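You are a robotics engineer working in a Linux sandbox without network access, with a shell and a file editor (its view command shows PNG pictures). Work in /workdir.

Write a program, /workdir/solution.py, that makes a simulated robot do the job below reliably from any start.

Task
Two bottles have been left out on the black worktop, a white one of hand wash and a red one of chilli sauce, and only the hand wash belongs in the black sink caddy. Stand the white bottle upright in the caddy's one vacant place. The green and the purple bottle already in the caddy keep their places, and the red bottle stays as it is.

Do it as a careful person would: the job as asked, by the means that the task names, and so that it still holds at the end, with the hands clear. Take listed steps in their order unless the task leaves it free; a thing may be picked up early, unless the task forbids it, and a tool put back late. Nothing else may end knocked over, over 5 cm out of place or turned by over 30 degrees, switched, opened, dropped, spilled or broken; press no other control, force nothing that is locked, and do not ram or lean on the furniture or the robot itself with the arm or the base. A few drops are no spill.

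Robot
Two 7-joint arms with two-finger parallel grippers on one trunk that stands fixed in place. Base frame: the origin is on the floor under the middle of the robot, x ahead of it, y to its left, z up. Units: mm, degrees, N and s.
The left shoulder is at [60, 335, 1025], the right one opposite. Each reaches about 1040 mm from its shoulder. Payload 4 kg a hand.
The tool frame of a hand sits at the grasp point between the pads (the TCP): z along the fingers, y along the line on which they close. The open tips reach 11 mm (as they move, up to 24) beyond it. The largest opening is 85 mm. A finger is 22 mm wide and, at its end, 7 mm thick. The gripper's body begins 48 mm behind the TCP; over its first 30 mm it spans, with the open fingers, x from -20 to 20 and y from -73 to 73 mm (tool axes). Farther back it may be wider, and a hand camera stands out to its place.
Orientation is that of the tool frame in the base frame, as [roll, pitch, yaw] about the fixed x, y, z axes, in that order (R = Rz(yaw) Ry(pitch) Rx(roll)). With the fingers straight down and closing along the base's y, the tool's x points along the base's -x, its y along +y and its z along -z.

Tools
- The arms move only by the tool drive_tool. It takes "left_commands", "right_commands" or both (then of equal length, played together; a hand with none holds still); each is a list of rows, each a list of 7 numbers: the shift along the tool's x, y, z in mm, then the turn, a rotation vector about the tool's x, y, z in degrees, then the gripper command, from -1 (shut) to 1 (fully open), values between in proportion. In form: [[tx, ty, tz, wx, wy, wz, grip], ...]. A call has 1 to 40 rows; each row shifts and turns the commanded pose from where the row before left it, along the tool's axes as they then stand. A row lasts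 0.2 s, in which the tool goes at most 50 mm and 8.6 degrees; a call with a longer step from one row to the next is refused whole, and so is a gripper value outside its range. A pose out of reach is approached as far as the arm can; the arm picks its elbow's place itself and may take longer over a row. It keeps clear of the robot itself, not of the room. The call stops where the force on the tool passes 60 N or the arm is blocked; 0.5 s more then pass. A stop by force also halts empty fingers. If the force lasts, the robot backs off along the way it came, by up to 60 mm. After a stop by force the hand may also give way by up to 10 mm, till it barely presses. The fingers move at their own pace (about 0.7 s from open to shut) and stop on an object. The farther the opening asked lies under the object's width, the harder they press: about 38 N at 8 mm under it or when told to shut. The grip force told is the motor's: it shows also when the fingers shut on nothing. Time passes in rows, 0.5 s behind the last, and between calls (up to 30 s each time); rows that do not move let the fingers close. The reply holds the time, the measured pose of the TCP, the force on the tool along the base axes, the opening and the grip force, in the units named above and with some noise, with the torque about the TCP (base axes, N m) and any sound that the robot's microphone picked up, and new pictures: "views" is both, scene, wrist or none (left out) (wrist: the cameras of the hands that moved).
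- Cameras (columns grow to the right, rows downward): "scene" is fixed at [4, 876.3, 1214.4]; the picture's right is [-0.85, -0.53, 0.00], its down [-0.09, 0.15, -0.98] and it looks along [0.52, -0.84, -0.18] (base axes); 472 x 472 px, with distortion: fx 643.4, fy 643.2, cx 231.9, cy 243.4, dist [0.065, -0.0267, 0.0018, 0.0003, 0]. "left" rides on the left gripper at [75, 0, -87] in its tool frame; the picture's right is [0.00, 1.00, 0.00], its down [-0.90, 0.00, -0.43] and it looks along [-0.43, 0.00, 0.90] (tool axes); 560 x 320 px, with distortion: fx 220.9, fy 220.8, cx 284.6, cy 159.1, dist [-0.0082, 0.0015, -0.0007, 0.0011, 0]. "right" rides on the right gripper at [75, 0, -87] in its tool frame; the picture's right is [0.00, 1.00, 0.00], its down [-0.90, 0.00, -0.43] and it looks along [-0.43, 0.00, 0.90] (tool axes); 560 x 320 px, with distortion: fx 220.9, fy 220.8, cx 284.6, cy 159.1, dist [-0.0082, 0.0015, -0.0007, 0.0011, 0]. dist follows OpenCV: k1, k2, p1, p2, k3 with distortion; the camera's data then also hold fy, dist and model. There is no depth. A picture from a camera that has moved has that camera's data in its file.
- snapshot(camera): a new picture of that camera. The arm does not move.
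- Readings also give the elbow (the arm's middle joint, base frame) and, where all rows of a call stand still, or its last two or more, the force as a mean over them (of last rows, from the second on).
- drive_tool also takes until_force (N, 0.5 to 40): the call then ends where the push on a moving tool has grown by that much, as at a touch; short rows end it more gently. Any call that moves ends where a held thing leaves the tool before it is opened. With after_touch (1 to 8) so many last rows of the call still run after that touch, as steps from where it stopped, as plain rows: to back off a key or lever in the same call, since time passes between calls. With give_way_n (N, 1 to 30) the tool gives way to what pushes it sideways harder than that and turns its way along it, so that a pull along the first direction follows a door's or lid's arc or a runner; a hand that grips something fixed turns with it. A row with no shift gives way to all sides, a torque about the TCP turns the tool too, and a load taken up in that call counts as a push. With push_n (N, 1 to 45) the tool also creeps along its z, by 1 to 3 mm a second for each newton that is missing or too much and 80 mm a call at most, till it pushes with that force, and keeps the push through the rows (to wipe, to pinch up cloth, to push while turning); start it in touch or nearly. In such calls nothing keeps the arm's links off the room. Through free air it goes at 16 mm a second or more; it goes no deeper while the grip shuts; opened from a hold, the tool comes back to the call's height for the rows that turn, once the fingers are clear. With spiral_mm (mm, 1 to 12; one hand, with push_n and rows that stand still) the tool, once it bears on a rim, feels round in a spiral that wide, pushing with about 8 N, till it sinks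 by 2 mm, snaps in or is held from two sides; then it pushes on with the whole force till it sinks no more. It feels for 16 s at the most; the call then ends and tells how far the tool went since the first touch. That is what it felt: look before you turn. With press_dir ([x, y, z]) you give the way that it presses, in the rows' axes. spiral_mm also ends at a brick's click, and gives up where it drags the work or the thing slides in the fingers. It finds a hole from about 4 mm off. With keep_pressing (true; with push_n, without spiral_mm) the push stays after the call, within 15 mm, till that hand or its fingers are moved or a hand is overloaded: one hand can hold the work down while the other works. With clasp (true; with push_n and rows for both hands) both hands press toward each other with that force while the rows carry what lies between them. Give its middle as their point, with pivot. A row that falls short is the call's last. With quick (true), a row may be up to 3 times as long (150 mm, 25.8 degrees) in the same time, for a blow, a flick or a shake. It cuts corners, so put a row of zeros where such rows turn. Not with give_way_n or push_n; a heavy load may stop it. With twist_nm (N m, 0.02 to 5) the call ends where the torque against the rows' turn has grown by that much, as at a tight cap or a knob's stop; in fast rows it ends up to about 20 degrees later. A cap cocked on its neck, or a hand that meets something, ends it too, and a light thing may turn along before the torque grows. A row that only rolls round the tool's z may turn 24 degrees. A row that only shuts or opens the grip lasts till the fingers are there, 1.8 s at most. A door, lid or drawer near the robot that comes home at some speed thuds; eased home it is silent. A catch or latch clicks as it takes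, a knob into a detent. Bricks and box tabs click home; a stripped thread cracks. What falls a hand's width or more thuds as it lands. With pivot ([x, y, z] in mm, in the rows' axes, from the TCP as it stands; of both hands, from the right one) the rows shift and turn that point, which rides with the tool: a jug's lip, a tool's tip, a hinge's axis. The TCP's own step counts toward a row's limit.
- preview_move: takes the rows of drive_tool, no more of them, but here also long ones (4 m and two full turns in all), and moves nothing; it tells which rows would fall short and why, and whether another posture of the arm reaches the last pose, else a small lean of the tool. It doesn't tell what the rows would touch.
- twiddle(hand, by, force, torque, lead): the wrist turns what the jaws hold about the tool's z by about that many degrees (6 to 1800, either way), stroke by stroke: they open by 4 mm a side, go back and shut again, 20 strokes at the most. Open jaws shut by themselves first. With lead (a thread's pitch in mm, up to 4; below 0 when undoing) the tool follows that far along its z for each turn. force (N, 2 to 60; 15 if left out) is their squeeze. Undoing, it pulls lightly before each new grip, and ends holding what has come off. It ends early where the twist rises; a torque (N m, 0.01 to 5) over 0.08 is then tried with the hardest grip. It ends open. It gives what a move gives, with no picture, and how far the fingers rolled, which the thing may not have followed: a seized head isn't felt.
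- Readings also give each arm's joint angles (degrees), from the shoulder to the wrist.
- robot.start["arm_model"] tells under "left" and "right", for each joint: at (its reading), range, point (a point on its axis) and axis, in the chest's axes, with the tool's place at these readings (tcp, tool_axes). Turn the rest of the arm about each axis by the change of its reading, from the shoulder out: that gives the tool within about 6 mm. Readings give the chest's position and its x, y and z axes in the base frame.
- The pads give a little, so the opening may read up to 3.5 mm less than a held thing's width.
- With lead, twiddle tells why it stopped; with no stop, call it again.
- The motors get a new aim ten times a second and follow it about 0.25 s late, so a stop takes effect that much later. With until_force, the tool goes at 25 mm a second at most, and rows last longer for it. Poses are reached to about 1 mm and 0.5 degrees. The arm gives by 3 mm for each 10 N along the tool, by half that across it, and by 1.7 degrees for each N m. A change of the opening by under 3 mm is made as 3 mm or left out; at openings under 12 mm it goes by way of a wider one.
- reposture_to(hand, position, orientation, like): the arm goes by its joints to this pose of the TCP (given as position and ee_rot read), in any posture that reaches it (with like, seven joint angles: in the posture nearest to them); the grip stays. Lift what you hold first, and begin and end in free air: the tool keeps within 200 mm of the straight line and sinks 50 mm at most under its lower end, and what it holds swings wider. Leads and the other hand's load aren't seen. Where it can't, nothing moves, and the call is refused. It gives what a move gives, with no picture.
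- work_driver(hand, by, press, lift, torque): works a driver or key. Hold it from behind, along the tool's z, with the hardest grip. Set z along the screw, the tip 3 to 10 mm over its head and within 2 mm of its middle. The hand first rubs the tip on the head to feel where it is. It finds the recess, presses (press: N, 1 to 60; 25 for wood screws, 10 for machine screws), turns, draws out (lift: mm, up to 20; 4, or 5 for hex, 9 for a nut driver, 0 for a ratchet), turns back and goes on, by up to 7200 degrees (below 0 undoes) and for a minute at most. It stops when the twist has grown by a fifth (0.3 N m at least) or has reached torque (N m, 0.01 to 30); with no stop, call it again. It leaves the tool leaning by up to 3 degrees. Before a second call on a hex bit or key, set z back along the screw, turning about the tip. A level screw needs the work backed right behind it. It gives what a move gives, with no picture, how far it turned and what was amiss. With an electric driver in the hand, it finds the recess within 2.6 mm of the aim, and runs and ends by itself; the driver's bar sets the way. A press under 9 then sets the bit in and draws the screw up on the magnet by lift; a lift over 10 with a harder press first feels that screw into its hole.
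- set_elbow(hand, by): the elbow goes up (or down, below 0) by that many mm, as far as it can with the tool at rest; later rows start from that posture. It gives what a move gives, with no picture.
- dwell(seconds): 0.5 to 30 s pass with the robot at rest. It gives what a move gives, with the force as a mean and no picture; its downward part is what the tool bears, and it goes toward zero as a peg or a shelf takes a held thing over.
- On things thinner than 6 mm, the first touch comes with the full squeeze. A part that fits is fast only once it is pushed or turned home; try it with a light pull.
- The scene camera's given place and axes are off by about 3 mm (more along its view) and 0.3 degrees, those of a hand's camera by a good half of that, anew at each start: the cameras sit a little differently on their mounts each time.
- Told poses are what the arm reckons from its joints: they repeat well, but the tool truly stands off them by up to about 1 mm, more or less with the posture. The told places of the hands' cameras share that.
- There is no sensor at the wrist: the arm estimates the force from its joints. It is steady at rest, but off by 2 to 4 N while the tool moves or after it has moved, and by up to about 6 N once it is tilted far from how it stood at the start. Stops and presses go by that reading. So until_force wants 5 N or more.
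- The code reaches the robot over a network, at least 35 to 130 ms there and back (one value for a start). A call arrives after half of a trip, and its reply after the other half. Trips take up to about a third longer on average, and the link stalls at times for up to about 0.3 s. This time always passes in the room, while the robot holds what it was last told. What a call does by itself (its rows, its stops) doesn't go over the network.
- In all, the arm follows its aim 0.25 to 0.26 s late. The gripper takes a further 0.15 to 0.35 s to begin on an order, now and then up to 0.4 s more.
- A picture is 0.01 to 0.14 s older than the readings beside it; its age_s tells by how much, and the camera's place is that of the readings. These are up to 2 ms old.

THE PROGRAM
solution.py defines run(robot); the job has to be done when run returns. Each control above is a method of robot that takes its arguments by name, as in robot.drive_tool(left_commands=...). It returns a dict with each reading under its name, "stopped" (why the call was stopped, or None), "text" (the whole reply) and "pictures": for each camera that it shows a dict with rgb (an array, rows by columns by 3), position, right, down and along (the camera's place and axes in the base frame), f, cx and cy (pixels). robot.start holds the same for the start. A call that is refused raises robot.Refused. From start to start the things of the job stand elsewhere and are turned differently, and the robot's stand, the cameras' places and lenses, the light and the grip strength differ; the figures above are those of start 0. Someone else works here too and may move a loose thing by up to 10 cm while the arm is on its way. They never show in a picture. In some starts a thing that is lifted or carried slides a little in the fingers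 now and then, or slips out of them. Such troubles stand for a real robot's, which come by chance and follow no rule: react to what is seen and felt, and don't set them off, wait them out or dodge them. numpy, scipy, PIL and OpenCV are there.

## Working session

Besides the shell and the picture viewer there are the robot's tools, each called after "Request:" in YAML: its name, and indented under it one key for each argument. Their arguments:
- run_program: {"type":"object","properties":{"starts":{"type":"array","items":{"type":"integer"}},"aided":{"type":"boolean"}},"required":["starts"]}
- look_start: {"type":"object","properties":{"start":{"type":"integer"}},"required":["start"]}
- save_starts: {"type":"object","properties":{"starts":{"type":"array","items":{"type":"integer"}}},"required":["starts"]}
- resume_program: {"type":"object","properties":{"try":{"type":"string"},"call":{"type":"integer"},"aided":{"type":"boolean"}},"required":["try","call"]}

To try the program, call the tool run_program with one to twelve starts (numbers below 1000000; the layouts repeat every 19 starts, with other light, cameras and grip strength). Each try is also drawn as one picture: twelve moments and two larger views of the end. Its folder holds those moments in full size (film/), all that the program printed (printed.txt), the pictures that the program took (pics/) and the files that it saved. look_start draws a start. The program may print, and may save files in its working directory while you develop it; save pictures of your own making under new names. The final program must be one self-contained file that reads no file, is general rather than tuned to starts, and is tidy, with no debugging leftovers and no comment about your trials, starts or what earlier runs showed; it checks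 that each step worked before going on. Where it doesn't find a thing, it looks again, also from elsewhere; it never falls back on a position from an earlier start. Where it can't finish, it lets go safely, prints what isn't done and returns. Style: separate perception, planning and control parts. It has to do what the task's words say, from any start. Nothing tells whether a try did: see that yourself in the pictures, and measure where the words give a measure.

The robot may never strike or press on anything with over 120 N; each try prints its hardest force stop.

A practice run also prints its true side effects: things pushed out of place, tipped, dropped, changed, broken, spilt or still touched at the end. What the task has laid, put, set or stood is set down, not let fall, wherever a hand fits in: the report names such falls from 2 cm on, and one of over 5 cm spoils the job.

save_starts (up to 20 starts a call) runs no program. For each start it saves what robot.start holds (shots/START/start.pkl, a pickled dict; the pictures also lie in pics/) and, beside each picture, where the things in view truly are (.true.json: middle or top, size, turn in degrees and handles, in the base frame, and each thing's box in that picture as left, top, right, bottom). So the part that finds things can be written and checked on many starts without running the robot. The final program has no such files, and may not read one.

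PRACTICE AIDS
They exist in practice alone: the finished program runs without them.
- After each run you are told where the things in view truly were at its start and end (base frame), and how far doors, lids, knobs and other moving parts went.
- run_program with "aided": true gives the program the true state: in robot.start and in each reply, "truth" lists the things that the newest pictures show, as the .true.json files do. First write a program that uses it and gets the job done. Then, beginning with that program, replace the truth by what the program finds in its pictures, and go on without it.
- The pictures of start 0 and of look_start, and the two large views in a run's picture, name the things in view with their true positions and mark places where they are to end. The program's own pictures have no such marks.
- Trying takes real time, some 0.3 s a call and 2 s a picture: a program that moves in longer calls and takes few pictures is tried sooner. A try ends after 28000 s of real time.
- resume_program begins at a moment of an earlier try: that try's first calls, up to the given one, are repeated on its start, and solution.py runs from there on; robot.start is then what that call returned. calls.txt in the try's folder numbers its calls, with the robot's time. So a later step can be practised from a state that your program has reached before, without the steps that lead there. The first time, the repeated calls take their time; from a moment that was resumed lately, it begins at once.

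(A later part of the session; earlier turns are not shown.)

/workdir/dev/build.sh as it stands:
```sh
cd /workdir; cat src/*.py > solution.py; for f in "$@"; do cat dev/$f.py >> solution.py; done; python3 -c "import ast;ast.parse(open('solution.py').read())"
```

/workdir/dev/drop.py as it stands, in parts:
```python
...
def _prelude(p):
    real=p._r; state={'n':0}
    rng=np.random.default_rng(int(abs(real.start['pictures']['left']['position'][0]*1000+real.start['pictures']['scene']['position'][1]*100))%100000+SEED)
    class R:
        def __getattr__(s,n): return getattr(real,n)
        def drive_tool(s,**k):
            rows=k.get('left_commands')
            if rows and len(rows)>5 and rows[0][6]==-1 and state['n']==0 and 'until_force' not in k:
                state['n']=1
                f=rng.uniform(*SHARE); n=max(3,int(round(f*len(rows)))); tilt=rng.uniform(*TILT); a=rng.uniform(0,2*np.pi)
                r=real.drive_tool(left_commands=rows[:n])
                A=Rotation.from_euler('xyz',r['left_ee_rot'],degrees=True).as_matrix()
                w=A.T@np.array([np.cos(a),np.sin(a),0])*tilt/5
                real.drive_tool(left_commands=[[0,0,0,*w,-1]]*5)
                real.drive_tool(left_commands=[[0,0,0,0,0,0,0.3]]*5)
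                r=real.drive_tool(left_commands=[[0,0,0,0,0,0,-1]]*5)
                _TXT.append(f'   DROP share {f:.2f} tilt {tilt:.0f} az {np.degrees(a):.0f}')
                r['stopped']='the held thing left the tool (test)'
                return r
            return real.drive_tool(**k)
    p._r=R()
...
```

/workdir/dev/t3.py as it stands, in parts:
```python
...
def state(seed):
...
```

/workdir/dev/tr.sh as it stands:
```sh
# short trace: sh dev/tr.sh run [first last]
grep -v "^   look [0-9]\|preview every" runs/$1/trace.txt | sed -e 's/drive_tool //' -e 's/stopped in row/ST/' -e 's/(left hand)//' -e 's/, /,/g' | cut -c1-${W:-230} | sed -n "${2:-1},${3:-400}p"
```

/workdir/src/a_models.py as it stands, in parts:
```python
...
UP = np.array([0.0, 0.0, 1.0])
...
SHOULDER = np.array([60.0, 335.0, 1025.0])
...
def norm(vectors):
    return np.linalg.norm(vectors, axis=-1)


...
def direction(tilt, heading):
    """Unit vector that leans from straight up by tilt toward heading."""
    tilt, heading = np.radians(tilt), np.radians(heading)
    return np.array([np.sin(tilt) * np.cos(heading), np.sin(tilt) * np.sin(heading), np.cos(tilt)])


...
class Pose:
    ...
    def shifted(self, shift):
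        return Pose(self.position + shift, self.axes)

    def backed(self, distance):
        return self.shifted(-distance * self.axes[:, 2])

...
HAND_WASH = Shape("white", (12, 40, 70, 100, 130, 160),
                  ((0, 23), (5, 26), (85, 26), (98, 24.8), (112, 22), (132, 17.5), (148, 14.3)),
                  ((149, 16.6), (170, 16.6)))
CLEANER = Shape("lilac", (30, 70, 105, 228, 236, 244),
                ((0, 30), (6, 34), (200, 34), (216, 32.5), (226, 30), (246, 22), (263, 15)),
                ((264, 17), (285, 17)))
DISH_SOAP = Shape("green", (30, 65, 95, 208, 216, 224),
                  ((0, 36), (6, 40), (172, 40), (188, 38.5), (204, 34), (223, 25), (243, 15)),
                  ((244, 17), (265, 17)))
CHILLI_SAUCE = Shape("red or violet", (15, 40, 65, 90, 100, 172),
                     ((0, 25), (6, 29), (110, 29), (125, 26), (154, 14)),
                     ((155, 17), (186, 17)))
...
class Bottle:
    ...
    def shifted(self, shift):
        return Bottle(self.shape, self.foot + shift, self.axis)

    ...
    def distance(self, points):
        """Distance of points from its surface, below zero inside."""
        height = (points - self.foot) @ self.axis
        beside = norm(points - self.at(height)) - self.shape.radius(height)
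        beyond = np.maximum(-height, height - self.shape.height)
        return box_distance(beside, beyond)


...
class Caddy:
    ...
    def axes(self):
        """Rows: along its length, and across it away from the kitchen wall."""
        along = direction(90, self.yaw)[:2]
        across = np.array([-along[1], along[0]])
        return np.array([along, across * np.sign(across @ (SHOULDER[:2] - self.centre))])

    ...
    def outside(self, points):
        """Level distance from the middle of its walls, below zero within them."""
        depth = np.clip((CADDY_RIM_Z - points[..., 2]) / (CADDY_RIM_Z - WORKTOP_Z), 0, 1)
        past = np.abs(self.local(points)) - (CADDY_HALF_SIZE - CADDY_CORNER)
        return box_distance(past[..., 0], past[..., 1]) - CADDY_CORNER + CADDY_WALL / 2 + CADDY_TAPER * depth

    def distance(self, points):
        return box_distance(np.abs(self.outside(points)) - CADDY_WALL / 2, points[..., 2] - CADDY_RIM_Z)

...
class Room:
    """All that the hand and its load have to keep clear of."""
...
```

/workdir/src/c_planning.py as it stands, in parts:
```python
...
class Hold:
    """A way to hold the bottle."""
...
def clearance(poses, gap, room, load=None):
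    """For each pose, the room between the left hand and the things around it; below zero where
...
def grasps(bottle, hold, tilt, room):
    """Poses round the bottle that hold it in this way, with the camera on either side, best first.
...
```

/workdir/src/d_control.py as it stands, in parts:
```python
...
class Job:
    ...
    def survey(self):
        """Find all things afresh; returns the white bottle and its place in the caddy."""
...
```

Request:
run_program:
  starts: [41,42,43,44,45,46,47,48]
  aided: true

```text
start 41: the program ran to its end; ended at 159 s after 68 calls; force stops 0; side effects: none; picture: runs/018_start41/film.png
truly, at the start (base frame, mm): hand wash bottle middle [710.0, -42.0, 905.0], turned -101.0 degrees; chilli sauce bottle cap middle [599.0, 86.0, 1000.0], turned to -0.0 degrees (shut 0.0, open 150.0); chilli sauce bottle middle [600.0, 85.0, 907.0], turned -90.0 degrees; kitchen cleaner bottle middle [828.0, -215.0, 966.0], turned -160.0 degrees; sink caddy middle [831.0, -225.0, 882.0], turned -90.0 degrees
truly, at the end (base frame, mm): hand wash bottle middle [870.0, -275.0, 850.0], turned -90.0 degrees; chilli sauce bottle cap middle [599.0, 86.0, 1000.0], turned to -0.0 degrees (shut 0.0, open 150.0); chilli sauce bottle middle [600.0, 85.0, 907.0], turned -90.0 degrees
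truly, parts that move: chilli sauce bottle cap turns from 0 (shut) to 150 (open) degrees: -0 at the start, -0 to -0 on the way, -0 at the end; dish soap bottle pump slides from 0 (shut) to 16 (open) mm: -0 at the start, -0 to -0 on the way, -0 at the end; sink tap lever turns from 0 (shut) to 50 (open) degrees: 0 at the start, 0 to 0 on the way, 0 at the end
Looking again: the bottle slipped out of the fingers.
Looking again: the bottle slipped out of the fingers.
Not done: the hand wash doesn't stand in the caddy, because the white bottle wasn't found from any side.

start 42: the program ran to its end; ended at 84 s after 63 calls; force stops 0; side effects: none; picture: runs/018_start42/film.png
truly, at the start (base frame, mm): hand wash bottle middle [768.0, -1.0, 905.0], turned 80.0 degrees; chilli sauce bottle cap middle [599.0, 74.0, 1000.0], turned to -0.0 degrees (shut 0.0, open 150.0); chilli sauce bottle middle [600.0, 73.0, 907.0], turned -90.0 degrees; kitchen cleaner bottle middle [828.0, -215.0, 966.0], turned -160.0 degrees; sink caddy middle [831.0, -225.0, 882.0], turned -90.0 degrees; dish soap bottle pump middle [907.0, -194.0, 1124.0], slid to -0.0 (shut 0.0, open 16.0)
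truly, at the end (base frame, mm): hand wash bottle middle [752.0, -223.0, 909.0], turned 130.0 degrees; dish soap bottle pump middle [907.0, -194.0, 1124.0], slid to -0.0 (shut 0.0, open 16.0); kitchen cleaner bottle middle [828.0, -215.0, 966.0], turned -160.0 degrees; chilli sauce bottle cap middle [599.0, 74.0, 1000.0], turned to -0.0 degrees (shut 0.0, open 150.0); dish soap bottle middle [914.0, -215.0, 956.0], turned -160.0 degrees; sink caddy middle [831.0, -225.0, 882.0], turned -90.0 degrees; chilli sauce bottle middle [600.0, 73.0, 907.0], turned -90.0 degrees
truly, parts that move: chilli sauce bottle cap turns from 0 (shut) to 150 (open) degrees: -0 at the start, -0 to -0 on the way, -0 at the end; dish soap bottle pump slides from 0 (shut) to 16 (open) mm: -0 at the start, -0 to -0 on the way, -0 at the end; sink tap lever turns from 0 (shut) to 50 (open) degrees: 0 at the start, 0 to 0 on the way, 0 at the end
Looking again: the bottle slipped out of the fingers.
Done: the hand wash stands in the caddy.

start 43: the program ran to its end; ended at 99 s after 83 calls; force stops 0; side effects: none; picture: runs/018_start43/film.png
truly, at the start (base frame, mm): hand wash bottle middle [618.0, 5.0, 905.0], turned 42.0 degrees; chilli sauce bottle cap middle [544.0, 220.0, 1000.0], turned to -0.0 degrees (shut 0.0, open 150.0); chilli sauce bottle middle [545.0, 219.0, 907.0], turned -90.0 degrees; kitchen cleaner bottle middle [728.0, -165.0, 966.0], turned -160.0 degrees
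truly, at the end (base frame, mm): hand wash bottle middle [654.0, -172.0, 909.0], turned 99.0 degrees; dish soap bottle pump middle [807.0, -144.0, 1124.0], slid to -0.0 (shut 0.0, open 16.0); kitchen cleaner bottle middle [728.0, -165.0, 966.0], turned -160.0 degrees; dish soap bottle middle [814.0, -165.0, 956.0], turned -160.0 degrees; sink caddy middle [731.0, -175.0, 882.0], turned -90.0 degrees; chilli sauce bottle cap middle [544.0, 220.0, 1000.0], turned to -0.0 degrees (shut 0.0, open 150.0)
truly, parts that move: chilli sauce bottle cap turns from 0 (shut) to 150 (open) degrees: -0 at the start, -0 to -0 on the way, -0 at the end; dish soap bottle pump slides from 0 (shut) to 16 (open) mm: -0 at the start, -0 to -0 on the way, -0 at the end; sink tap lever turns from 0 (shut) to 50 (open) degrees: 0 at the start, 0 to 0 on the way, 0 at the end
Looking again: the bottle slipped out of the fingers.
Looking again: the bottle slipped out of the fingers.
Done: the hand wash stands in the caddy.

start 44: the program ran to its end; ended at 84 s after 67 calls; force stops 0; side effects: none; picture: runs/018_start44/film.png
truly, at the start (base frame, mm): hand wash bottle middle [679.0, -47.0, 905.0], turned 102.0 degrees; sink caddy top [731.0, -225.0, 824.0], turned -90.0 degrees; chilli sauce bottle cap middle [583.0, 170.0, 1000.0], turned to -0.0 degrees (shut 0.0, open 150.0); chilli sauce bottle middle [584.0, 169.0, 907.0], turned -90.0 degrees; kitchen cleaner bottle middle [728.0, -215.0, 966.0], turned -160.0 degrees; sink caddy middle [731.0, -225.0, 882.0], turned -90.0 degrees; dish soap bottle pump middle [807.0, -194.0, 1124.0], slid to -0.0 (shut 0.0, open 16.0); dish soap bottle middle [814.0, -215.0, 956.0], turned -160.0 degrees
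truly, at the end (base frame, mm): hand wash bottle middle [654.0, -221.0, 909.0], turned 129.0 degrees; dish soap bottle pump middle [807.0, -194.0, 1124.0], slid to -0.0 (shut 0.0, open 16.0); kitchen cleaner bottle middle [728.0, -215.0, 966.0], turned -160.0 degrees; dish soap bottle middle [814.0, -215.0, 956.0], turned -160.0 degrees; sink caddy middle [731.0, -225.0, 882.0], turned -90.0 degrees; chilli sauce bottle cap middle [583.0, 170.0, 1000.0], turned to -0.0 degrees (shut 0.0, open 150.0)
truly, parts that move: chilli sauce bottle cap turns from 0 (shut) to 150 (open) degrees: -0 at the start, -0 to -0 on the way, -0 at the end; dish soap bottle pump slides from 0 (shut) to 16 (open) mm: -0 at the start, -0 to -0 on the way, -0 at the end; sink tap lever turns from 0 (shut) to 50 (open) degrees: 0 at the start, 0 to 0 on the way, 0 at the end
Looking again: the bottle slipped out of the fingers.
Done: the hand wash stands in the caddy.

start 45: the program ran to its end; ended at 163 s after 117 calls; force stops 0; side effects: none; picture: runs/018_start45/film.png
truly, at the start (base frame, mm): hand wash bottle middle [747.0, 43.0, 905.0], turned -76.0 degrees; chilli sauce bottle cap middle [730.0, 220.0, 1000.0], turned to -0.0 degrees (shut 0.0, open 150.0); chilli sauce bottle middle [731.0, 219.0, 907.0], turned -90.0 degrees
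truly, at the end (base frame, mm): hand wash bottle middle [753.0, -169.0, 909.0], turned -99.0 degrees; dish soap bottle pump middle [907.0, -144.0, 1124.0], slid to -0.0 (shut 0.0, open 16.0); kitchen cleaner bottle middle [828.0, -165.0, 966.0], turned -160.0 degrees; dish soap bottle middle [914.0, -165.0, 956.0], turned -160.0 degrees; sink caddy middle [831.0, -175.0, 882.0], turned -90.0 degrees; chilli sauce bottle cap middle [730.0, 220.0, 1000.0], turned to -0.0 degrees (shut 0.0, open 150.0)
truly, parts that move: chilli sauce bottle cap turns from 0 (shut) to 150 (open) degrees: -0 at the start, -0 to -0 on the way, -0 at the end; dish soap bottle pump slides from 0 (shut) to 16 (open) mm: -0 at the start, -0 to -0 on the way, -0 at the end; sink tap lever turns from 0 (shut) to 50 (open) degrees: 0 at the start, 0 to 0 on the way, 0 at the end
Looking again: the bottle slipped out of the fingers.
Done: the hand wash stands in the caddy.

start 46: the program ran to its end; ended at 52 s after 36 calls; force stops 0; side effects: none; picture: runs/018_start46/film.png
truly, at the start (base frame, mm): hand wash bottle middle [707.0, 13.0, 905.0], turned 90.0 degrees; sink caddy top [731.0, -175.0, 824.0], turned -90.0 degrees; chilli sauce bottle cap middle [609.0, 220.0, 1000.0], turned to -0.0 degrees (shut 0.0, open 150.0); chilli sauce bottle middle [610.0, 219.0, 907.0], turned -90.0 degrees; kitchen cleaner bottle middle [728.0, -165.0, 966.0], turned -160.0 degrees; dish soap bottle pump middle [807.0, -144.0, 1124.0], slid to -0.0 (shut 0.0, open 16.0); sink caddy middle [731.0, -175.0, 882.0], turned -90.0 degrees; dish soap bottle middle [814.0, -165.0, 956.0], turned -160.0 degrees
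truly, at the end (base frame, mm): hand wash bottle middle [777.0, -55.0, 846.0], turned 101.0 degrees; dish soap bottle pump middle [807.0, -144.0, 1124.0], slid to -0.0 (shut 0.0, open 16.0); kitchen cleaner bottle middle [728.0, -165.0, 966.0], turned -160.0 degrees; dish soap bottle middle [814.0, -165.0, 956.0], turned -160.0 degrees; sink caddy middle [731.0, -175.0, 882.0], turned -90.0 degrees; chilli sauce bottle cap middle [609.0, 220.0, 1000.0], turned to -0.0 degrees (shut 0.0, open 150.0)
truly, parts that move: chilli sauce bottle cap turns from 0 (shut) to 150 (open) degrees: -0 at the start, -0 to -0 on the way, -0 at the end; dish soap bottle pump slides from 0 (shut) to 16 (open) mm: -0 at the start, -0 to -0 on the way, -0 at the end; sink tap lever turns from 0 (shut) to 50 (open) degrees: 0 at the start, 0 to 0 on the way, 0 at the end
Looking again: the bottle slipped out of the fingers.
Not done: the hand wash doesn't stand in the caddy, because the hand can't get at the white bottle where it is.

start 47: the program ran to its end; ended at 114 s after 85 calls; force stops 0; side effects: none; picture: runs/018_start47/film.png
truly, at the start (base frame, mm): hand wash bottle middle [683.0, 40.0, 905.0], turned 171.0 degrees; sink caddy top [731.0, -175.0, 824.0], turned -90.0 degrees; chilli sauce bottle cap middle [594.0, 220.0, 1000.0], turned to -0.0 degrees (shut 0.0, open 150.0); chilli sauce bottle middle [595.0, 219.0, 907.0], turned -90.0 degrees; kitchen cleaner bottle middle [728.0, -165.0, 966.0], turned -160.0 degrees; dish soap bottle pump middle [807.0, -144.0, 1124.0], slid to -0.0 (shut 0.0, open 16.0); sink caddy middle [731.0, -175.0, 882.0], turned -90.0 degrees
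truly, at the end (base frame, mm): hand wash bottle middle [654.0, -171.0, 909.0], turned -83.0 degrees; dish soap bottle pump middle [807.0, -144.0, 1124.0], slid to -0.0 (shut 0.0, open 16.0); kitchen cleaner bottle middle [728.0, -165.0, 966.0], turned -160.0 degrees; dish soap bottle middle [814.0, -165.0, 956.0], turned -160.0 degrees; sink caddy middle [731.0, -175.0, 882.0], turned -90.0 degrees; chilli sauce bottle cap middle [594.0, 220.0, 1000.0], turned to -0.0 degrees (shut 0.0, open 150.0)
truly, parts that move: chilli sauce bottle cap turns from 0 (shut) to 150 (open) degrees: -0 at the start, -0 to -0 on the way, -0 at the end; dish soap bottle pump slides from 0 (shut) to 16 (open) mm: -0 at the start, -0 to -0 on the way, -0 at the end; sink tap lever turns from 0 (shut) to 50 (open) degrees: 0 at the start, 0 to 0 on the way, 0 at the end
Looking again: the bottle slipped out of the fingers.
Looking again: the bottle slipped out of the fingers.
Done: the hand wash stands in the caddy.

start 48: the program ran to its end; ended at 85 s after 62 calls; force stops 0; side effects: none; picture: runs/018_start48/film.png
truly, at the start (base frame, mm): hand wash bottle middle [576.0, -24.0, 905.0], turned 73.0 degrees; chilli sauce bottle cap middle [556.0, 220.0, 1000.0], turned to -0.0 degrees (shut 0.0, open 150.0); chilli sauce bottle middle [557.0, 219.0, 907.0], turned -90.0 degrees; kitchen cleaner bottle middle [728.0, -165.0, 966.0], turned -160.0 degrees; dish soap bottle pump middle [807.0, -144.0, 1124.0], slid to -0.0 (shut 0.0, open 16.0); sink caddy middle [731.0, -175.0, 882.0], turned -90.0 degrees
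truly, at the end (base frame, mm): hand wash bottle middle [653.0, -168.0, 909.0], turned 141.0 degrees; dish soap bottle pump middle [807.0, -144.0, 1124.0], slid to -0.0 (shut 0.0, open 16.0); kitchen cleaner bottle middle [728.0, -165.0, 966.0], turned -160.0 degrees; dish soap bottle middle [814.0, -165.0, 956.0], turned -160.0 degrees; sink caddy middle [731.0, -175.0, 882.0], turned -90.0 degrees; chilli sauce bottle cap middle [556.0, 220.0, 1000.0], turned to -0.0 degrees (shut 0.0, open 150.0)
truly, parts that move: chilli sauce bottle cap turns from 0 (shut) to 150 (open) degrees: -0 at the start, -0 to -0 on the way, -0 at the end; dish soap bottle pump slides from 0 (shut) to 16 (open) mm: -0 at the start, -0 to -0 on the way, -0 at the end; sink tap lever turns from 0 (shut) to 50 (open) degrees: 0 at the start, 0 to 0 on the way, 0 at the end
Looking again: the bottle slipped out of the fingers.
Done: the hand wash stands in the caddy.
```

```bash
cd /workdir && for s in 41 46 45; do echo == $s; W=400 sh dev/tr.sh 018_start$s | grep -E "DROP|choose_plan|find_hand_wash|find_held|ST |gap 0.0|gap 3[0-9]" | sed -e 's/ q \[.*\] el \[[^]]*\]//' | cut -c1-330; done
```

```text
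== 41
   find_hand_wash [0.5s] -> B(mid [711.3,-40.5,905.2] tilt 0.2 az -138)
   choose_plan [0.0s] -> Plan(h 151.0/12.5 b B(mid [711.1,-40.6,905.0] tilt 0.0 az 0) goal B(mid [753.1,-218.5,909.0] tilt 0.0 az 0) grasp P([711.0,-41.0,971.0] z [0.77,-0.28,-0.57] x [0.54,-0.2,0.82]) place P([753.0,-218.0,975.0] z [0.77,-0.28,-0.57] x [0.54,-0.2,0.82]) lift [0.0,0.0,40.0] carry [[728.0,-112.0,1136.0],[753.0,-2
28.8 left [709.8,-39.9,970.1] [179.6,-54.9,-19.4] gap 32.9 Fz -1.6 ([710.0,-41.0,905.0],1) 
   DROP share 0.82 tilt 2 az 235
37.7 left [737.6,-154.8,1134.8] [178.9,-56.9,-19.2] gap 0.0 Fz -1.9 ([742.0,-258.0,905.0],37) the held thing left the tool (test)
38.5 left [737.6,-154.8,1134.8] [178.9,-57.0,-19.2] gap 0.0 Fz -1.8 ([742.0,-258.0,905.0],37) 
41.7 left [418.5,150.7,1230.4] [179.6,-45.2,-9.6] gap 0.0 Fz -0.7 ([742.0,-258.0,905.0],37) 
   find_hand_wash [9.5s] -> B(mid [742.8,-255.3,906.0] tilt 36.8 az -91)
   choose_plan [0.9s] -> Plan(h 161.0/7.0 b B(mid [742.8,-255.3,906.0] tilt 36.8 az -91) goal B(mid [658.9,-49.3,905.0] tilt 0.0 az 0) grasp P([735.0,-297.0,971.0] z [0.75,-0.48,-0.45] x [0.05,-0.64,0.76]) place P([650.0,-48.0,982.0] z [0.98,-0.2,-0.09] x [0.09,-0.02,1.0]) lift [0.0,25.0,161.0] carry [[707.0,-197.0,1192.0],[650.
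66.6 left [735.0,-298.6,970.8] [-134.5,-49.8,-85.8] gap 33.2 Fz -2.2 ([743.0,-257.0,905.0],37) 
68.6 left [735.9,-279.6,1094.2] [-134.5,-49.9,-85.8] gap 0.0 Fz -2.5 ([870.0,-275.0,850.0],90) ST 6 : the held thing left the tool; the comman
69.4 left [735.8,-279.6,1094.2] [-134.6,-49.9,-85.7] gap 0.0 Fz -2.6 ([870.0,-275.0,850.0],90) 
73.0 left [419.1,150.2,1228.9] [179.9,-45.5,-10.3] gap 0.0 Fz -0.9 ([870.0,-275.0,850.0],90) 
   find_hand_wash [10.0s] -> None
   find_hand_wash [13.3s] -> None
   find_hand_wash [12.8s] -> None
   find_hand_wash [12.5s] -> None
   find_hand_wash [13.2s] -> None
== 46
   find_hand_wash [0.5s] -> B(mid [707.4,12.4,904.7] tilt 0.5 az -5)
   choose_plan [0.0s] -> Plan(h 151.0/12.5 b B(mid [708.0,12.4,905.0] tilt 0.0 az 0) goal B(mid [653.0,-170.4,909.0] tilt 0.0 az 0) grasp P([708.0,12.0,971.0] z [0.71,-0.41,-0.57] x [0.5,-0.29,0.82]) place P([653.0,-170.0,975.0] z [0.82,-0.0,-0.57] x [0.57,0.0,0.82]) lift [0.0,0.0,40.0] carry [[690.0,-49.0,1136.0],[653.0,-80.0,1
26.1 left [708.7,13.6,970.3] [-179.8,-54.8,-30.4] gap 32.8 Fz -1.4 ([707.0,13.0,905.0],0) 
   DROP share 0.65 tilt 0 az 190
34.9 left [672.5,-63.2,1136.1] [-180.0,-54.9,-9.8] gap 0.0 Fz -0.6 ([777.0,-55.0,846.0],90) the held thing left the tool (test)
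35.7 left [672.5,-63.2,1136.1] [-180.0,-54.9,-9.8] gap 0.0 Fz -0.6 ([777.0,-55.0,846.0],90) 
38.1 left [419.7,151.4,1230.2] [179.5,-45.2,-9.8] gap 0.0 Fz -0.3 ([777.0,-55.0,846.0],90) 
   find_hand_wash [2.8s] -> B(mid [778.3,-55.5,845.0] tilt 90.5 az 11)
== 45
   find_hand_wash [0.5s] -> B(mid [750.9,41.3,904.1] tilt 1.2 az 7)
   choose_plan [0.0s] -> Plan(h 151.0/12.5 b B(mid [752.3,41.5,905.0] tilt 0.0 az 0) goal B(mid [754.4,-170.6,909.0] tilt 0.0 az 0) grasp P([752.0,42.0,971.0] z [0.77,-0.28,-0.57] x [0.54,-0.2,0.82]) place P([754.0,-171.0,975.0] z [0.81,-0.14,-0.57] x [0.56,-0.1,0.82]) lift [0.0,0.0,40.0] carry [[755.0,-81.0,1136.0],[754.0,-171.
27.5 left [747.2,41.1,971.1] [179.8,-55.1,-19.5] gap 32.8 Fz 3.0 ([747.0,43.0,905.0],0) 
   DROP share 0.36 tilt 3 az 206
35.9 left [750.4,-4.1,1058.1] [176.7,-56.8,-13.6] gap 0.0 Fz 2.7 ([853.0,-25.0,846.0],90) the held thing left the tool (test)
36.7 left [750.4,-4.1,1058.0] [176.7,-56.8,-13.6] gap 0.0 Fz 2.4 ([853.0,-25.0,846.0],90) 
39.5 left [419.5,148.9,1230.4] [179.6,-45.2,-9.9] gap 0.0 Fz 1.9 ([853.0,-25.0,846.0],90) 
   find_hand_wash [3.0s] -> B(mid [856.3,-25.8,845.9] tilt 89.4 az -18)
   choose_plan [0.5s] -> Plan(h 40.0/12.5 b B(mid [856.3,-25.8,846.0] tilt 90.0 az -18) goal B(mid [743.6,44.9,846.0] tilt 90.0 az 60) grasp P([811.0,-10.0,851.0] z [0.35,-0.28,-0.89] x [0.88,-0.22,0.42]) place P([719.0,4.0,851.0] z [0.35,0.29,-0.89] x [0.39,0.82,0.42]) lift [0.0,0.0,40.0] carry [[781.0,-5.0,891.0],[719.0,4.0,89
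   find_held [0.5s] -> B(mid [743.6,45.0,887.9] tilt 91.2 az 59)
68.5 left [719.8,4.4,851.2] [168.9,-24.7,64.7] gap 51.2 Fz -0.5 ([744.0,44.0,846.0],90) ST 12 : the force on the tool changed by as muc
   find_hand_wash [2.7s] -> B(mid [743.9,44.3,847.1] tilt 90.2 az 59)
   choose_plan [0.0s] -> Plan(h 72.0/12.5 b B(mid [743.9,44.3,846.0] tilt 90.0 az 59) goal B(mid [743.9,44.3,905.0] tilt 0.0 az 0) grasp P([737.0,34.0,852.0] z [0.1,-0.16,-0.98] x [0.52,0.85,-0.09]) place P([738.0,46.0,893.0] z [0.93,-0.35,-0.09] x [0.08,-0.03,1.0]) lift [0.0,0.0,40.0] carry [[738.0,46.0,933.0]])
   find_held [0.5s] -> B(mid [742.4,44.9,943.4] tilt 1.0 az 133)
107.3 left [738.8,45.5,889.6] [177.9,-85.2,-18.6] gap 51.6 Fz 2.7 ([744.0,44.0,905.0],0) ST 12 : the force on the tool changed by as muc
   find_hand_wash [0.5s] -> B(mid [748.2,41.9,904.2] tilt 1.1 az -1)
   choose_plan [0.0s] -> Plan(h 151.0/12.5 b B(mid [749.5,41.8,905.0] tilt 0.0 az 0) goal B(mid [754.1,-171.2,909.0] tilt 0.0 az 0) grasp P([749.0,42.0,971.0] z [0.77,-0.28,-0.57] x [0.54,-0.2,0.82]) place P([754.0,-171.0,975.0] z [0.81,-0.14,-0.57] x [0.56,-0.1,0.82]) lift [0.0,0.0,40.0] carry [[754.0,-81.0,1136.0],[754.0,-171.
136.6 left [744.4,43.8,971.3] [-179.5,-54.9,-20.4] gap 33.2 Fz 4.3 ([745.0,44.0,905.0],1) 
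140.1 left [755.4,-169.3,1135.8] [-179.7,-54.7,-10.3] gap 33.2 Fz -0.4 ([755.0,-170.0,1070.0],1) 
   find_held [0.5s] -> B(mid [755.8,-170.4,1072.1] tilt 0.6 az 110)
141.6 left [753.6,-171.0,1136.1] [-179.7,-54.7,-10.3] gap 33.2 Fz 0.2 ([754.0,-171.0,1070.0],1) 
143.3 left [753.2,-169.5,1007.5] [-179.1,-55.0,-10.8] gap 33.2 Fz -0.1 ([754.0,-169.0,942.0],0) 
146.2 left [753.2,-169.7,974.7] [-179.1,-55.1,-10.8] gap 33.2 Fz 1.8 ([754.0,-169.0,909.0],0) ST 12 : the force on the tool changed by as muc
   find_hand_wash [0.5s] -> B(mid [755.9,-170.8,910.1] tilt 0.3 az -142)
```

```bash
cd /workdir && for f in runs/*/trace.txt; do grep -B1 "left the tool" $f | grep -v "(test)\|DROP" | grep -B1 "left the tool" | sed -e 's/ q \[.*\] el \[[^]]*\]//' -e 's/drive_tool left//' -e 's/: the held.*//' -e 's/, /,/g' | grep -v '^--' | cut -c1-150 | sed "s|^|$(echo $f | cut -d/ -f2) |"; done
```

```text
008_start18 22.8  [664.0,63.6,971.4] [179.7,-55.0,-19.6] gap 32.9 Fz 0.7 q [53,33,39,112,39,-20,-54] ([662.0,64.0,905.0],0) 
008_start18 24.7  [659.5,-5.7,1085.4] [179.8,-54.9,-10.3] gap 0.0 Fz 0.5 q [58,26,27,93,41,17,-63] ([661.0,28.0,905.0],1) stopped in row 7 (left hand)
008_start18 39.6  [661.3,26.7,971.3] [-179.3,-54.9,-30.7] gap 32.9 Fz -0.3 q [20,31,-7,108,5,-14,1] ([659.0,28.0,905.0],0) 
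008_start18 41.3  [660.2,-4.0,1053.7] [-179.2,-54.9,-22.5] gap 7.9 Fz 0.0 q [50,26,24,100,-8,2,-4] ([659.0,30.0,905.0],0) stopped in row 5 (left hand)
008_start18 64.2  [660.5,29.4,972.0] [-179.8,-55.3,-30.2] gap 32.9 Fz 0.1 q [33,31,12,109,33,-18,-32] ([659.0,30.0,905.0],0) 
008_start18 65.7  [659.9,4.7,1046.0] [-179.9,-55.4,-23.6] gap 0.0 Fz 0.2 q [44,25,17,102,28,-1,-36] ([665.0,31.0,905.0],0) stopped in row 4 (left hand)
010_start27 27.5  [707.9,14.1,970.7] [-179.8,-54.9,-30.1] gap 32.8 Fz -3.8 ([707.0,13.0,905.0],0) 
010_start27 29.2  [698.6,-16.7,1075.1] [179.7,-54.8,-24.9] gap 0.0 Fz -0.7 ([712.0,15.0,905.0],1) stopped in row 6 (left hand)
011_start1 60.1  [672.5,-18.5,970.8] [-179.8,-55.1,-80.2] gap 32.3 Fz -0.5 ([673.0,-17.0,905.0],0) 
011_start1 62.0  [680.6,-66.8,1069.6] [179.8,-54.8,-63.6] gap 0.0 Fz -0.9 ([679.0,-36.0,905.0],0) stopped in row 6 (left hand)
011_start1 82.2  [679.7,-36.8,971.2] [-179.8,-54.8,-80.4] gap 32.8 Fz -0.5 ([680.0,-36.0,905.0],0) 
011_start1 83.9  [684.2,-70.3,1070.5] [-179.6,-55.1,-67.0] gap 0.0 Fz -0.5 ([683.0,-50.0,905.0],1) stopped in row 6 (left hand)
018_start41 66.6  [735.0,-298.6,970.8] [-134.5,-49.8,-85.8] gap 33.2 Fz -2.2 ([743.0,-257.0,905.0],37) 
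018_start41 68.6  [735.9,-279.6,1094.2] [-134.5,-49.9,-85.8] gap 0.0 Fz -2.5 ([870.0,-275.0,850.0],90) stopped in row 6 (left hand)
018_start43 51.1  [621.9,-35.0,971.4] [179.8,-55.1,-49.9] gap 32.7 Fz 0.4 ([620.0,-33.0,905.0],0) 
018_start43 52.5  [621.9,-34.6,1049.9] [179.8,-55.0,-49.9] gap 0.0 Fz 0.1 ([624.0,-33.0,905.0],0) stopped in row 4 (left hand)
018_start47 57.1  [667.2,-43.3,971.0] [179.6,-55.2,-90.0] gap 32.8 Fz -2.3 ([668.0,-45.0,905.0],0) 
018_start47 58.4  [667.0,-43.2,1054.3] [179.8,-55.1,-90.1] gap 0.0 Fz 0.1 ([668.0,-44.0,905.0],0) stopped in row 5 (left hand)
```

```bash
cd /workdir && cat > dev/t9.py <<'EOF'
exec(open('dev/off.py').read())
B=lambda s,x,y,z:Bottle(s,np.array([x,y,z],float),UP)
c=(731,-175)
room=Room(Caddy(np.array(c,float),0),B(CLEANER,c[0]-3,c[1]+10,824),B(DISH_SOAP,c[0]+83,c[1]+10,824),B(CHILLI_SAUCE,610,219,820))
ax=direction(90,11); b=Bottle(HAND_WASH,np.array([778.3,-55.5,846])-85*ax,ax)
for h in (161,151,130,112,95,72,40,20):
    for tilt in range(15,170,10):
        hold=Hold(h,(tilt,),play=7.,least_room=-50.)
        gs=grasps(b,hold,tilt,room)
        if gs:
            cl=[min(clearance([g,g.backed(16),g.backed(40),g.backed(80),g.shifted(32*UP),g.shifted(80*UP),g.shifted(160*UP)],hold.gap,room).min(),clearance([g],hold.width,room)[0]) for g in gs]
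            g=gs[np.argmax(cl)]
            if max(cl)>-8: print('  ',hold.height,tilt,len(gs),g.axes[:,2].round(2),round(max(cl),1),round(norm(g.position-309*g.axes[:,2]-SHOULDER)))
EOF
python3 dev/t9.py
```

```text
(no output)
```

```bash
cd /workdir && cat > dev/moved.py <<'EOF'

# ---- development: the first survey is stale, as if a thing had been moved just after it
def _prelude(p):
    real=p._r; state={'n':0}
    seed=int(abs(real.start['pictures']['left']['position'][0]*1000+real.start['pictures']['scene']['position'][1]*100))%100000
    rng=np.random.default_rng(seed+SEED); survey=Job.survey
    def stale(s):
        bottle,place=survey(s)
        if state['n']==0:
            state['n']=1; kind=rng.choice(['white','white','white','red','caddy']); r=s.room
            for _ in range(200):
                d=rng.uniform(20,100)*direction(90,rng.uniform(0,360)); d[2]=0
                if kind=='white' and r.distance(bottle.foot+d+60*UP)>35: bottle=bottle.shifted(d); break
                if kind=='red' and norm((r.sauce.foot+d-bottle.foot))>80: s.room=replace(r,sauce=r.sauce.shifted(d)); break
                if kind=='caddy' and d[1]>-10 and Caddy(r.caddy.centre+d[:2],0).outside(bottle.foot)>40:
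                    s.room=replace(r,caddy=Caddy(r.caddy.centre+d[:2],r.caddy.yaw),soap=r.soap.shifted(d),cleaner=r.cleaner.shifted(d)); place=place.shifted(d); break
            print('STALE',kind,d.round())
        return bottle,place
    Job.survey=stale
SEED=1
EOF
sh dev/build.sh hook moved
```

```text
(no output)
```

Request:
run_program:
  starts: [49,50,51,52,53,54,55,56,58,68]
  aided: true

```text
start 49: the program ran to its end; ended at 75 s after 57 calls; force stops 0; side effects: none; picture: runs/019_start49/film.png
truly, at the start (base frame, mm): hand wash bottle middle [528.0, 71.0, 905.0], turned 140.0 degrees; chilli sauce bottle cap middle [486.0, 170.0, 1000.0], turned to -0.0 degrees (shut 0.0, open 150.0); chilli sauce bottle middle [487.0, 169.0, 907.0], turned -90.0 degrees; kitchen cleaner bottle middle [778.0, -215.0, 966.0], turned -160.0 degrees; sink caddy middle [781.0, -225.0, 882.0], turned -90.0 degrees; dish soap bottle pump middle [857.0, -194.0, 1124.0], slid to -0.0 (shut 0.0, open 16.0)
truly, at the end (base frame, mm): hand wash bottle middle [703.0, -220.0, 909.0], turned 110.0 degrees; dish soap bottle pump middle [857.0, -194.0, 1124.0], slid to -0.0 (shut 0.0, open 16.0); kitchen cleaner bottle middle [778.0, -215.0, 966.0], turned -160.0 degrees; dish soap bottle middle [864.0, -215.0, 956.0], turned -160.0 degrees; sink caddy middle [781.0, -225.0, 882.0], turned -90.0 degrees
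truly, parts that move: chilli sauce bottle cap turns from 0 (shut) to 150 (open) degrees: -0 at the start, -0 to -0 on the way, -0 at the end; dish soap bottle pump slides from 0 (shut) to 16 (open) mm: -0 at the start, -0 to -0 on the way, -0 at the end; sink tap lever turns from 0 (shut) to 50 (open) degrees: 0 at the start, 0 to 0 on the way, 0 at the end
STALE white [79. 23.  0.]
Looking again: the white bottle isn't where it was.
Done: the hand wash stands in the caddy.

start 50: the program ran to its end; ended at 71 s after 56 calls; force stops 0; side effects: none; picture: runs/019_start50/film.png
truly, at the start (base frame, mm): hand wash bottle middle [670.0, 46.0, 905.0], turned 84.0 degrees; chilli sauce bottle cap middle [589.0, 220.0, 1000.0], turned to -0.0 degrees (shut 0.0, open 150.0); chilli sauce bottle middle [590.0, 219.0, 907.0], turned -90.0 degrees; kitchen cleaner bottle middle [778.0, -165.0, 966.0], turned -160.0 degrees; sink caddy middle [781.0, -175.0, 882.0], turned -90.0 degrees
truly, at the end (base frame, mm): hand wash bottle middle [701.0, -172.0, 909.0], turned 114.0 degrees; dish soap bottle pump middle [857.0, -144.0, 1124.0], slid to -0.0 (shut 0.0, open 16.0); kitchen cleaner bottle middle [778.0, -165.0, 966.0], turned -160.0 degrees; dish soap bottle middle [864.0, -165.0, 956.0], turned -160.0 degrees; sink caddy middle [781.0, -175.0, 882.0], turned -90.0 degrees; chilli sauce bottle cap middle [589.0, 220.0, 1000.0], turned to -0.0 degrees (shut 0.0, open 150.0)
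truly, parts that move: chilli sauce bottle cap turns from 0 (shut) to 150 (open) degrees: -0 at the start, -0 to -0 on the way, -0 at the end; dish soap bottle pump slides from 0 (shut) to 16 (open) mm: -0 at the start, -0 to -0 on the way, -0 at the end; sink tap lever turns from 0 (shut) to 50 (open) degrees: 0 at the start, 0 to 0 on the way, 0 at the end
STALE white [16. 88.  0.]
Looking again: the white bottle isn't where it was.
Done: the hand wash stands in the caddy.

start 51: the program ran to its end; ended at 75 s after 56 calls; force stops 0; side effects: none; picture: runs/019_start51/film.png
truly, at the start (base frame, mm): hand wash bottle middle [718.0, -1.0, 905.0], turned -83.0 degrees; chilli sauce bottle cap middle [599.0, 70.0, 1000.0], turned to -0.0 degrees (shut 0.0, open 150.0); chilli sauce bottle middle [600.0, 69.0, 907.0], turned -90.0 degrees
truly, at the end (base frame, mm): hand wash bottle middle [751.0, -170.0, 909.0], turned -125.0 degrees; dish soap bottle pump middle [907.0, -144.0, 1124.0], slid to -0.0 (shut 0.0, open 16.0); kitchen cleaner bottle middle [828.0, -165.0, 966.0], turned -160.0 degrees; chilli sauce bottle cap middle [599.0, 70.0, 1000.0], turned to -0.0 degrees (shut 0.0, open 150.0); dish soap bottle middle [914.0, -165.0, 956.0], turned -160.0 degrees; sink caddy middle [831.0, -175.0, 882.0], turned -90.0 degrees; chilli sauce bottle middle [600.0, 69.0, 907.0], turned -90.0 degrees
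truly, parts that move: chilli sauce bottle cap turns from 0 (shut) to 150 (open) degrees: -0 at the start, -0 to -0 on the way, -0 at the end; dish soap bottle pump slides from 0 (shut) to 16 (open) mm: -0 at the start, -0 to -0 on the way, -0 at the end; sink tap lever turns from 0 (shut) to 50 (open) degrees: 0 at the start, 0 to 0 on the way, 0 at the end
STALE white [22. -1.  0.]
Looking again: the white bottle isn't where it was.
Done: the hand wash stands in the caddy.

start 52: the program ran to its end; ended at 84 s after 58 calls; force stops 0; side effects: none; picture: runs/019_start52/film.png
truly, at the start (base frame, mm): hand wash bottle middle [587.0, 81.0, 905.0], turned -4.0 degrees; chilli sauce bottle cap middle [443.0, 220.0, 1000.0], turned to -0.0 degrees (shut 0.0, open 150.0); chilli sauce bottle middle [444.0, 219.0, 907.0], turned -90.0 degrees; kitchen cleaner bottle middle [728.0, -165.0, 966.0], turned -160.0 degrees; sink caddy middle [731.0, -175.0, 882.0], turned -90.0 degrees; dish soap bottle pump middle [807.0, -144.0, 1124.0], slid to -0.0 (shut 0.0, open 16.0); dish soap bottle middle [814.0, -165.0, 956.0], turned -160.0 degrees
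truly, at the end (base frame, mm): hand wash bottle middle [668.0, -164.0, 909.0], turned 8.0 degrees; dish soap bottle pump middle [807.0, -144.0, 1124.0], slid to -0.0 (shut 0.0, open 16.0); kitchen cleaner bottle middle [728.0, -165.0, 966.0], turned -160.0 degrees; dish soap bottle middle [814.0, -165.0, 956.0], turned -160.0 degrees; sink caddy middle [731.0, -175.0, 882.0], turned -90.0 degrees; chilli sauce bottle cap middle [443.0, 220.0, 1000.0], turned to -0.0 degrees (shut 0.0, open 150.0)
truly, parts that move: chilli sauce bottle cap turns from 0 (shut) to 150 (open) degrees: -0 at the start, -0 to -0 on the way, -0 at the end; dish soap bottle pump slides from 0 (shut) to 16 (open) mm: -0 at the start, -0 to -0 on the way, -0 at the end; sink tap lever turns from 0 (shut) to 50 (open) degrees: 0 at the start, 0 to 0 on the way, 0 at the end
STALE caddy [24. 17.  0.]
Looking again: the caddy isn't where it was.
Done: the hand wash stands in the caddy.

start 53: the program ran to its end; ended at 76 s after 56 calls; force stops 0; side effects: none; picture: runs/019_start53/film.png
truly, at the start (base frame, mm): hand wash bottle middle [632.0, 35.0, 905.0], turned 77.0 degrees; chilli sauce bottle cap middle [545.0, 220.0, 1000.0], turned to -0.0 degrees (shut 0.0, open 150.0); chilli sauce bottle middle [546.0, 219.0, 907.0], turned -90.0 degrees; kitchen cleaner bottle middle [728.0, -165.0, 966.0], turned -160.0 degrees
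truly, at the end (base frame, mm): hand wash bottle middle [655.0, -169.0, 909.0], turned 107.0 degrees; dish soap bottle pump middle [807.0, -144.0, 1124.0], slid to -0.0 (shut 0.0, open 16.0); kitchen cleaner bottle middle [728.0, -165.0, 966.0], turned -160.0 degrees; dish soap bottle middle [814.0, -165.0, 956.0], turned -160.0 degrees; sink caddy middle [731.0, -175.0, 882.0], turned -90.0 degrees; chilli sauce bottle cap middle [545.0, 220.0, 1000.0], turned to -0.0 degrees (shut 0.0, open 150.0)
truly, parts that move: chilli sauce bottle cap turns from 0 (shut) to 150 (open) degrees: -0 at the start, -0 to -0 on the way, -0 at the end; dish soap bottle pump slides from 0 (shut) to 16 (open) mm: -0 at the start, -0 to -0 on the way, -0 at the end; sink tap lever turns from 0 (shut) to 50 (open) degrees: 0 at the start, 0 to 0 on the way, 0 at the end
STALE white [ 6. 27.  0.]
Looking again: the white bottle isn't where it was.
Done: the hand wash stands in the caddy.

start 54: the program ran to its end; ended at 55 s after 39 calls; force stops 0; side effects: none; picture: runs/019_start54/film.png
truly, at the start (base frame, mm): hand wash bottle middle [634.0, 25.0, 905.0], turned 158.0 degrees; chilli sauce bottle cap middle [511.0, 220.0, 1000.0], turned to -0.0 degrees (shut 0.0, open 150.0); chilli sauce bottle middle [512.0, 219.0, 907.0], turned -90.0 degrees
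truly, at the end (base frame, mm): hand wash bottle middle [703.0, -172.0, 909.0], turned -172.0 degrees; dish soap bottle pump middle [857.0, -144.0, 1124.0], slid to -0.0 (shut 0.0, open 16.0); kitchen cleaner bottle middle [778.0, -165.0, 966.0], turned -160.0 degrees; dish soap bottle middle [864.0, -165.0, 956.0], turned -160.0 degrees; sink caddy middle [781.0, -175.0, 882.0], turned -90.0 degrees; chilli sauce bottle cap middle [511.0, 220.0, 1000.0], turned to -0.0 degrees (shut 0.0, open 150.0)
truly, parts that move: chilli sauce bottle cap turns from 0 (shut) to 150 (open) degrees: -0 at the start, -0 to -0 on the way, -0 at the end; dish soap bottle pump slides from 0 (shut) to 16 (open) mm: -0 at the start, -0 to -0 on the way, -0 at the end; sink tap lever turns from 0 (shut) to 50 (open) degrees: 0 at the start, 0 to 0 on the way, 0 at the end
STALE red [-84.  16.   0.]
Done: the hand wash stands in the caddy.

start 55: the program ran to its end; ended at 86 s after 61 calls; force stops 0; side effects: none; picture: runs/019_start55/film.png
truly, at the start (base frame, mm): hand wash bottle middle [559.0, -28.0, 905.0], turned 1.0 degrees; chilli sauce bottle cap middle [499.0, 50.0, 1000.0], turned to -0.0 degrees (shut 0.0, open 150.0); chilli sauce bottle middle [500.0, 49.0, 907.0], turned -90.0 degrees; kitchen cleaner bottle middle [728.0, -215.0, 966.0], turned -160.0 degrees; sink caddy middle [731.0, -225.0, 882.0], turned -90.0 degrees; dish soap bottle pump middle [807.0, -194.0, 1124.0], slid to -0.0 (shut 0.0, open 16.0); dish soap bottle middle [814.0, -215.0, 956.0], turned -160.0 degrees
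truly, at the end (base frame, mm): hand wash bottle middle [655.0, -222.0, 909.0], turned -59.0 degrees; dish soap bottle pump middle [807.0, -194.0, 1124.0], slid to -0.0 (shut 0.0, open 16.0); kitchen cleaner bottle middle [728.0, -215.0, 966.0], turned -160.0 degrees; chilli sauce bottle cap middle [499.0, 50.0, 1000.0], turned to -0.0 degrees (shut 0.0, open 150.0); dish soap bottle middle [814.0, -215.0, 956.0], turned -160.0 degrees; sink caddy middle [731.0, -225.0, 882.0], turned -90.0 degrees; chilli sauce bottle middle [500.0, 49.0, 907.0], turned -90.0 degrees
truly, parts that move: chilli sauce bottle cap turns from 0 (shut) to 150 (open) degrees: -0 at the start, -0 to -0 on the way, -0 at the end; dish soap bottle pump slides from 0 (shut) to 16 (open) mm: -0 at the start, -0 to -0 on the way, -0 at the end; sink tap lever turns from 0 (shut) to 50 (open) degrees: 0 at the start, 0 to 0 on the way, 0 at the end
STALE white [35. 46.  0.]
Looking again: the white bottle isn't where it was.
Done: the hand wash stands in the caddy.

start 56: the program ran to its end; ended at 80 s after 60 calls; force stops 0; side effects: none; picture: runs/019_start56/film.png
truly, at the start (base frame, mm): hand wash bottle middle [662.0, 64.0, 905.0], turned -162.0 degrees; chilli sauce bottle cap middle [629.0, 220.0, 1000.0], turned to -0.0 degrees (shut 0.0, open 150.0); chilli sauce bottle middle [630.0, 219.0, 907.0], turned -90.0 degrees; kitchen cleaner bottle middle [728.0, -165.0, 966.0], turned -160.0 degrees; sink caddy middle [731.0, -175.0, 882.0], turned -90.0 degrees
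truly, at the end (base frame, mm): hand wash bottle middle [655.0, -171.0, 909.0], turned -121.0 degrees; dish soap bottle pump middle [807.0, -144.0, 1124.0], slid to -0.0 (shut 0.0, open 16.0); kitchen cleaner bottle middle [728.0, -165.0, 966.0], turned -160.0 degrees; dish soap bottle middle [814.0, -165.0, 956.0], turned -160.0 degrees; sink caddy middle [731.0, -175.0, 882.0], turned -90.0 degrees; chilli sauce bottle cap middle [629.0, 220.0, 1000.0], turned to -0.0 degrees (shut 0.0, open 150.0)
truly, parts that move: chilli sauce bottle cap turns from 0 (shut) to 150 (open) degrees: -0 at the start, -0 to -0 on the way, -0 at the end; dish soap bottle pump slides from 0 (shut) to 16 (open) mm: -0 at the start, -0 to -0 on the way, -0 at the end; sink tap lever turns from 0 (shut) to 50 (open) degrees: 0 at the start, 0 to 0 on the way, 0 at the end
STALE red [-33.  53.   0.]
Looking again: the bottle slipped out of the fingers.
Done: the hand wash stands in the caddy.

start 58: the program ran to its end; ended at 73 s after 55 calls; force stops 0; side effects: none; picture: runs/019_start58/film.png
truly, at the start (base frame, mm): hand wash bottle middle [670.0, -16.0, 905.0], turned -110.0 degrees; chilli sauce bottle cap middle [549.0, 8.0, 1000.0], turned to -0.0 degrees (shut 0.0, open 150.0); chilli sauce bottle middle [550.0, 7.0, 907.0], turned -90.0 degrees; kitchen cleaner bottle middle [778.0, -215.0, 966.0], turned -160.0 degrees
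truly, at the end (base frame, mm): hand wash bottle middle [703.0, -221.0, 909.0], turned -40.0 degrees; dish soap bottle pump middle [857.0, -194.0, 1124.0], slid to -0.0 (shut 0.0, open 16.0); chilli sauce bottle cap middle [549.0, 8.0, 1000.0], turned to -0.0 degrees (shut 0.0, open 150.0); kitchen cleaner bottle middle [778.0, -215.0, 966.0], turned -160.0 degrees; dish soap bottle middle [864.0, -215.0, 956.0], turned -160.0 degrees; sink caddy middle [781.0, -225.0, 882.0], turned -90.0 degrees; chilli sauce bottle middle [550.0, 7.0, 907.0], turned -90.0 degrees
truly, parts that move: chilli sauce bottle cap turns from 0 (shut) to 150 (open) degrees: -0 at the start, -0 to -0 on the way, -0 at the end; dish soap bottle pump slides from 0 (shut) to 16 (open) mm: -0 at the start, -0 to -0 on the way, -0 at the end; sink tap lever turns from 0 (shut) to 50 (open) degrees: 0 at the start, 0 to 0 on the way, 0 at the end
STALE white [45. 67.  0.]
Looking again: the white bottle isn't where it was.
Done: the hand wash stands in the caddy.

start 68: the program ran to its end; ended at 58 s after 39 calls; force stops 0; side effects: none; picture: runs/019_start68/film.png
truly, at the start (base frame, mm): hand wash bottle middle [528.0, 71.0, 905.0], turned 140.0 degrees; chilli sauce bottle cap middle [486.0, 170.0, 1000.0], turned to -0.0 degrees (shut 0.0, open 150.0); chilli sauce bottle middle [487.0, 169.0, 907.0], turned -90.0 degrees; kitchen cleaner bottle middle [778.0, -215.0, 966.0], turned -160.0 degrees; sink caddy middle [781.0, -225.0, 882.0], turned -90.0 degrees; dish soap bottle pump middle [857.0, -194.0, 1124.0], slid to -0.0 (shut 0.0, open 16.0); dish soap bottle middle [864.0, -215.0, 956.0], turned -160.0 degrees
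truly, at the end (base frame, mm): hand wash bottle middle [719.0, -223.0, 909.0], turned 128.0 degrees; dish soap bottle pump middle [857.0, -194.0, 1124.0], slid to -0.0 (shut 0.0, open 16.0); kitchen cleaner bottle middle [778.0, -215.0, 966.0], turned -160.0 degrees; dish soap bottle middle [864.0, -215.0, 956.0], turned -160.0 degrees; sink caddy middle [781.0, -225.0, 882.0], turned -90.0 degrees; chilli sauce bottle cap middle [486.0, 170.0, 1000.0], turned to -0.0 degrees (shut 0.0, open 150.0)
truly, parts that move: chilli sauce bottle cap turns from 0 (shut) to 150 (open) degrees: -0 at the start, -0 to -0 on the way, -0 at the end; dish soap bottle pump slides from 0 (shut) to 16 (open) mm: -0 at the start, -0 to -0 on the way, -0 at the end; sink tap lever turns from 0 (shut) to 50 (open) degrees: 0 at the start, 0 to 0 on the way, 0 at the end
STALE red [-78.  -0.   0.]
Done: the hand wash stands in the caddy.
```

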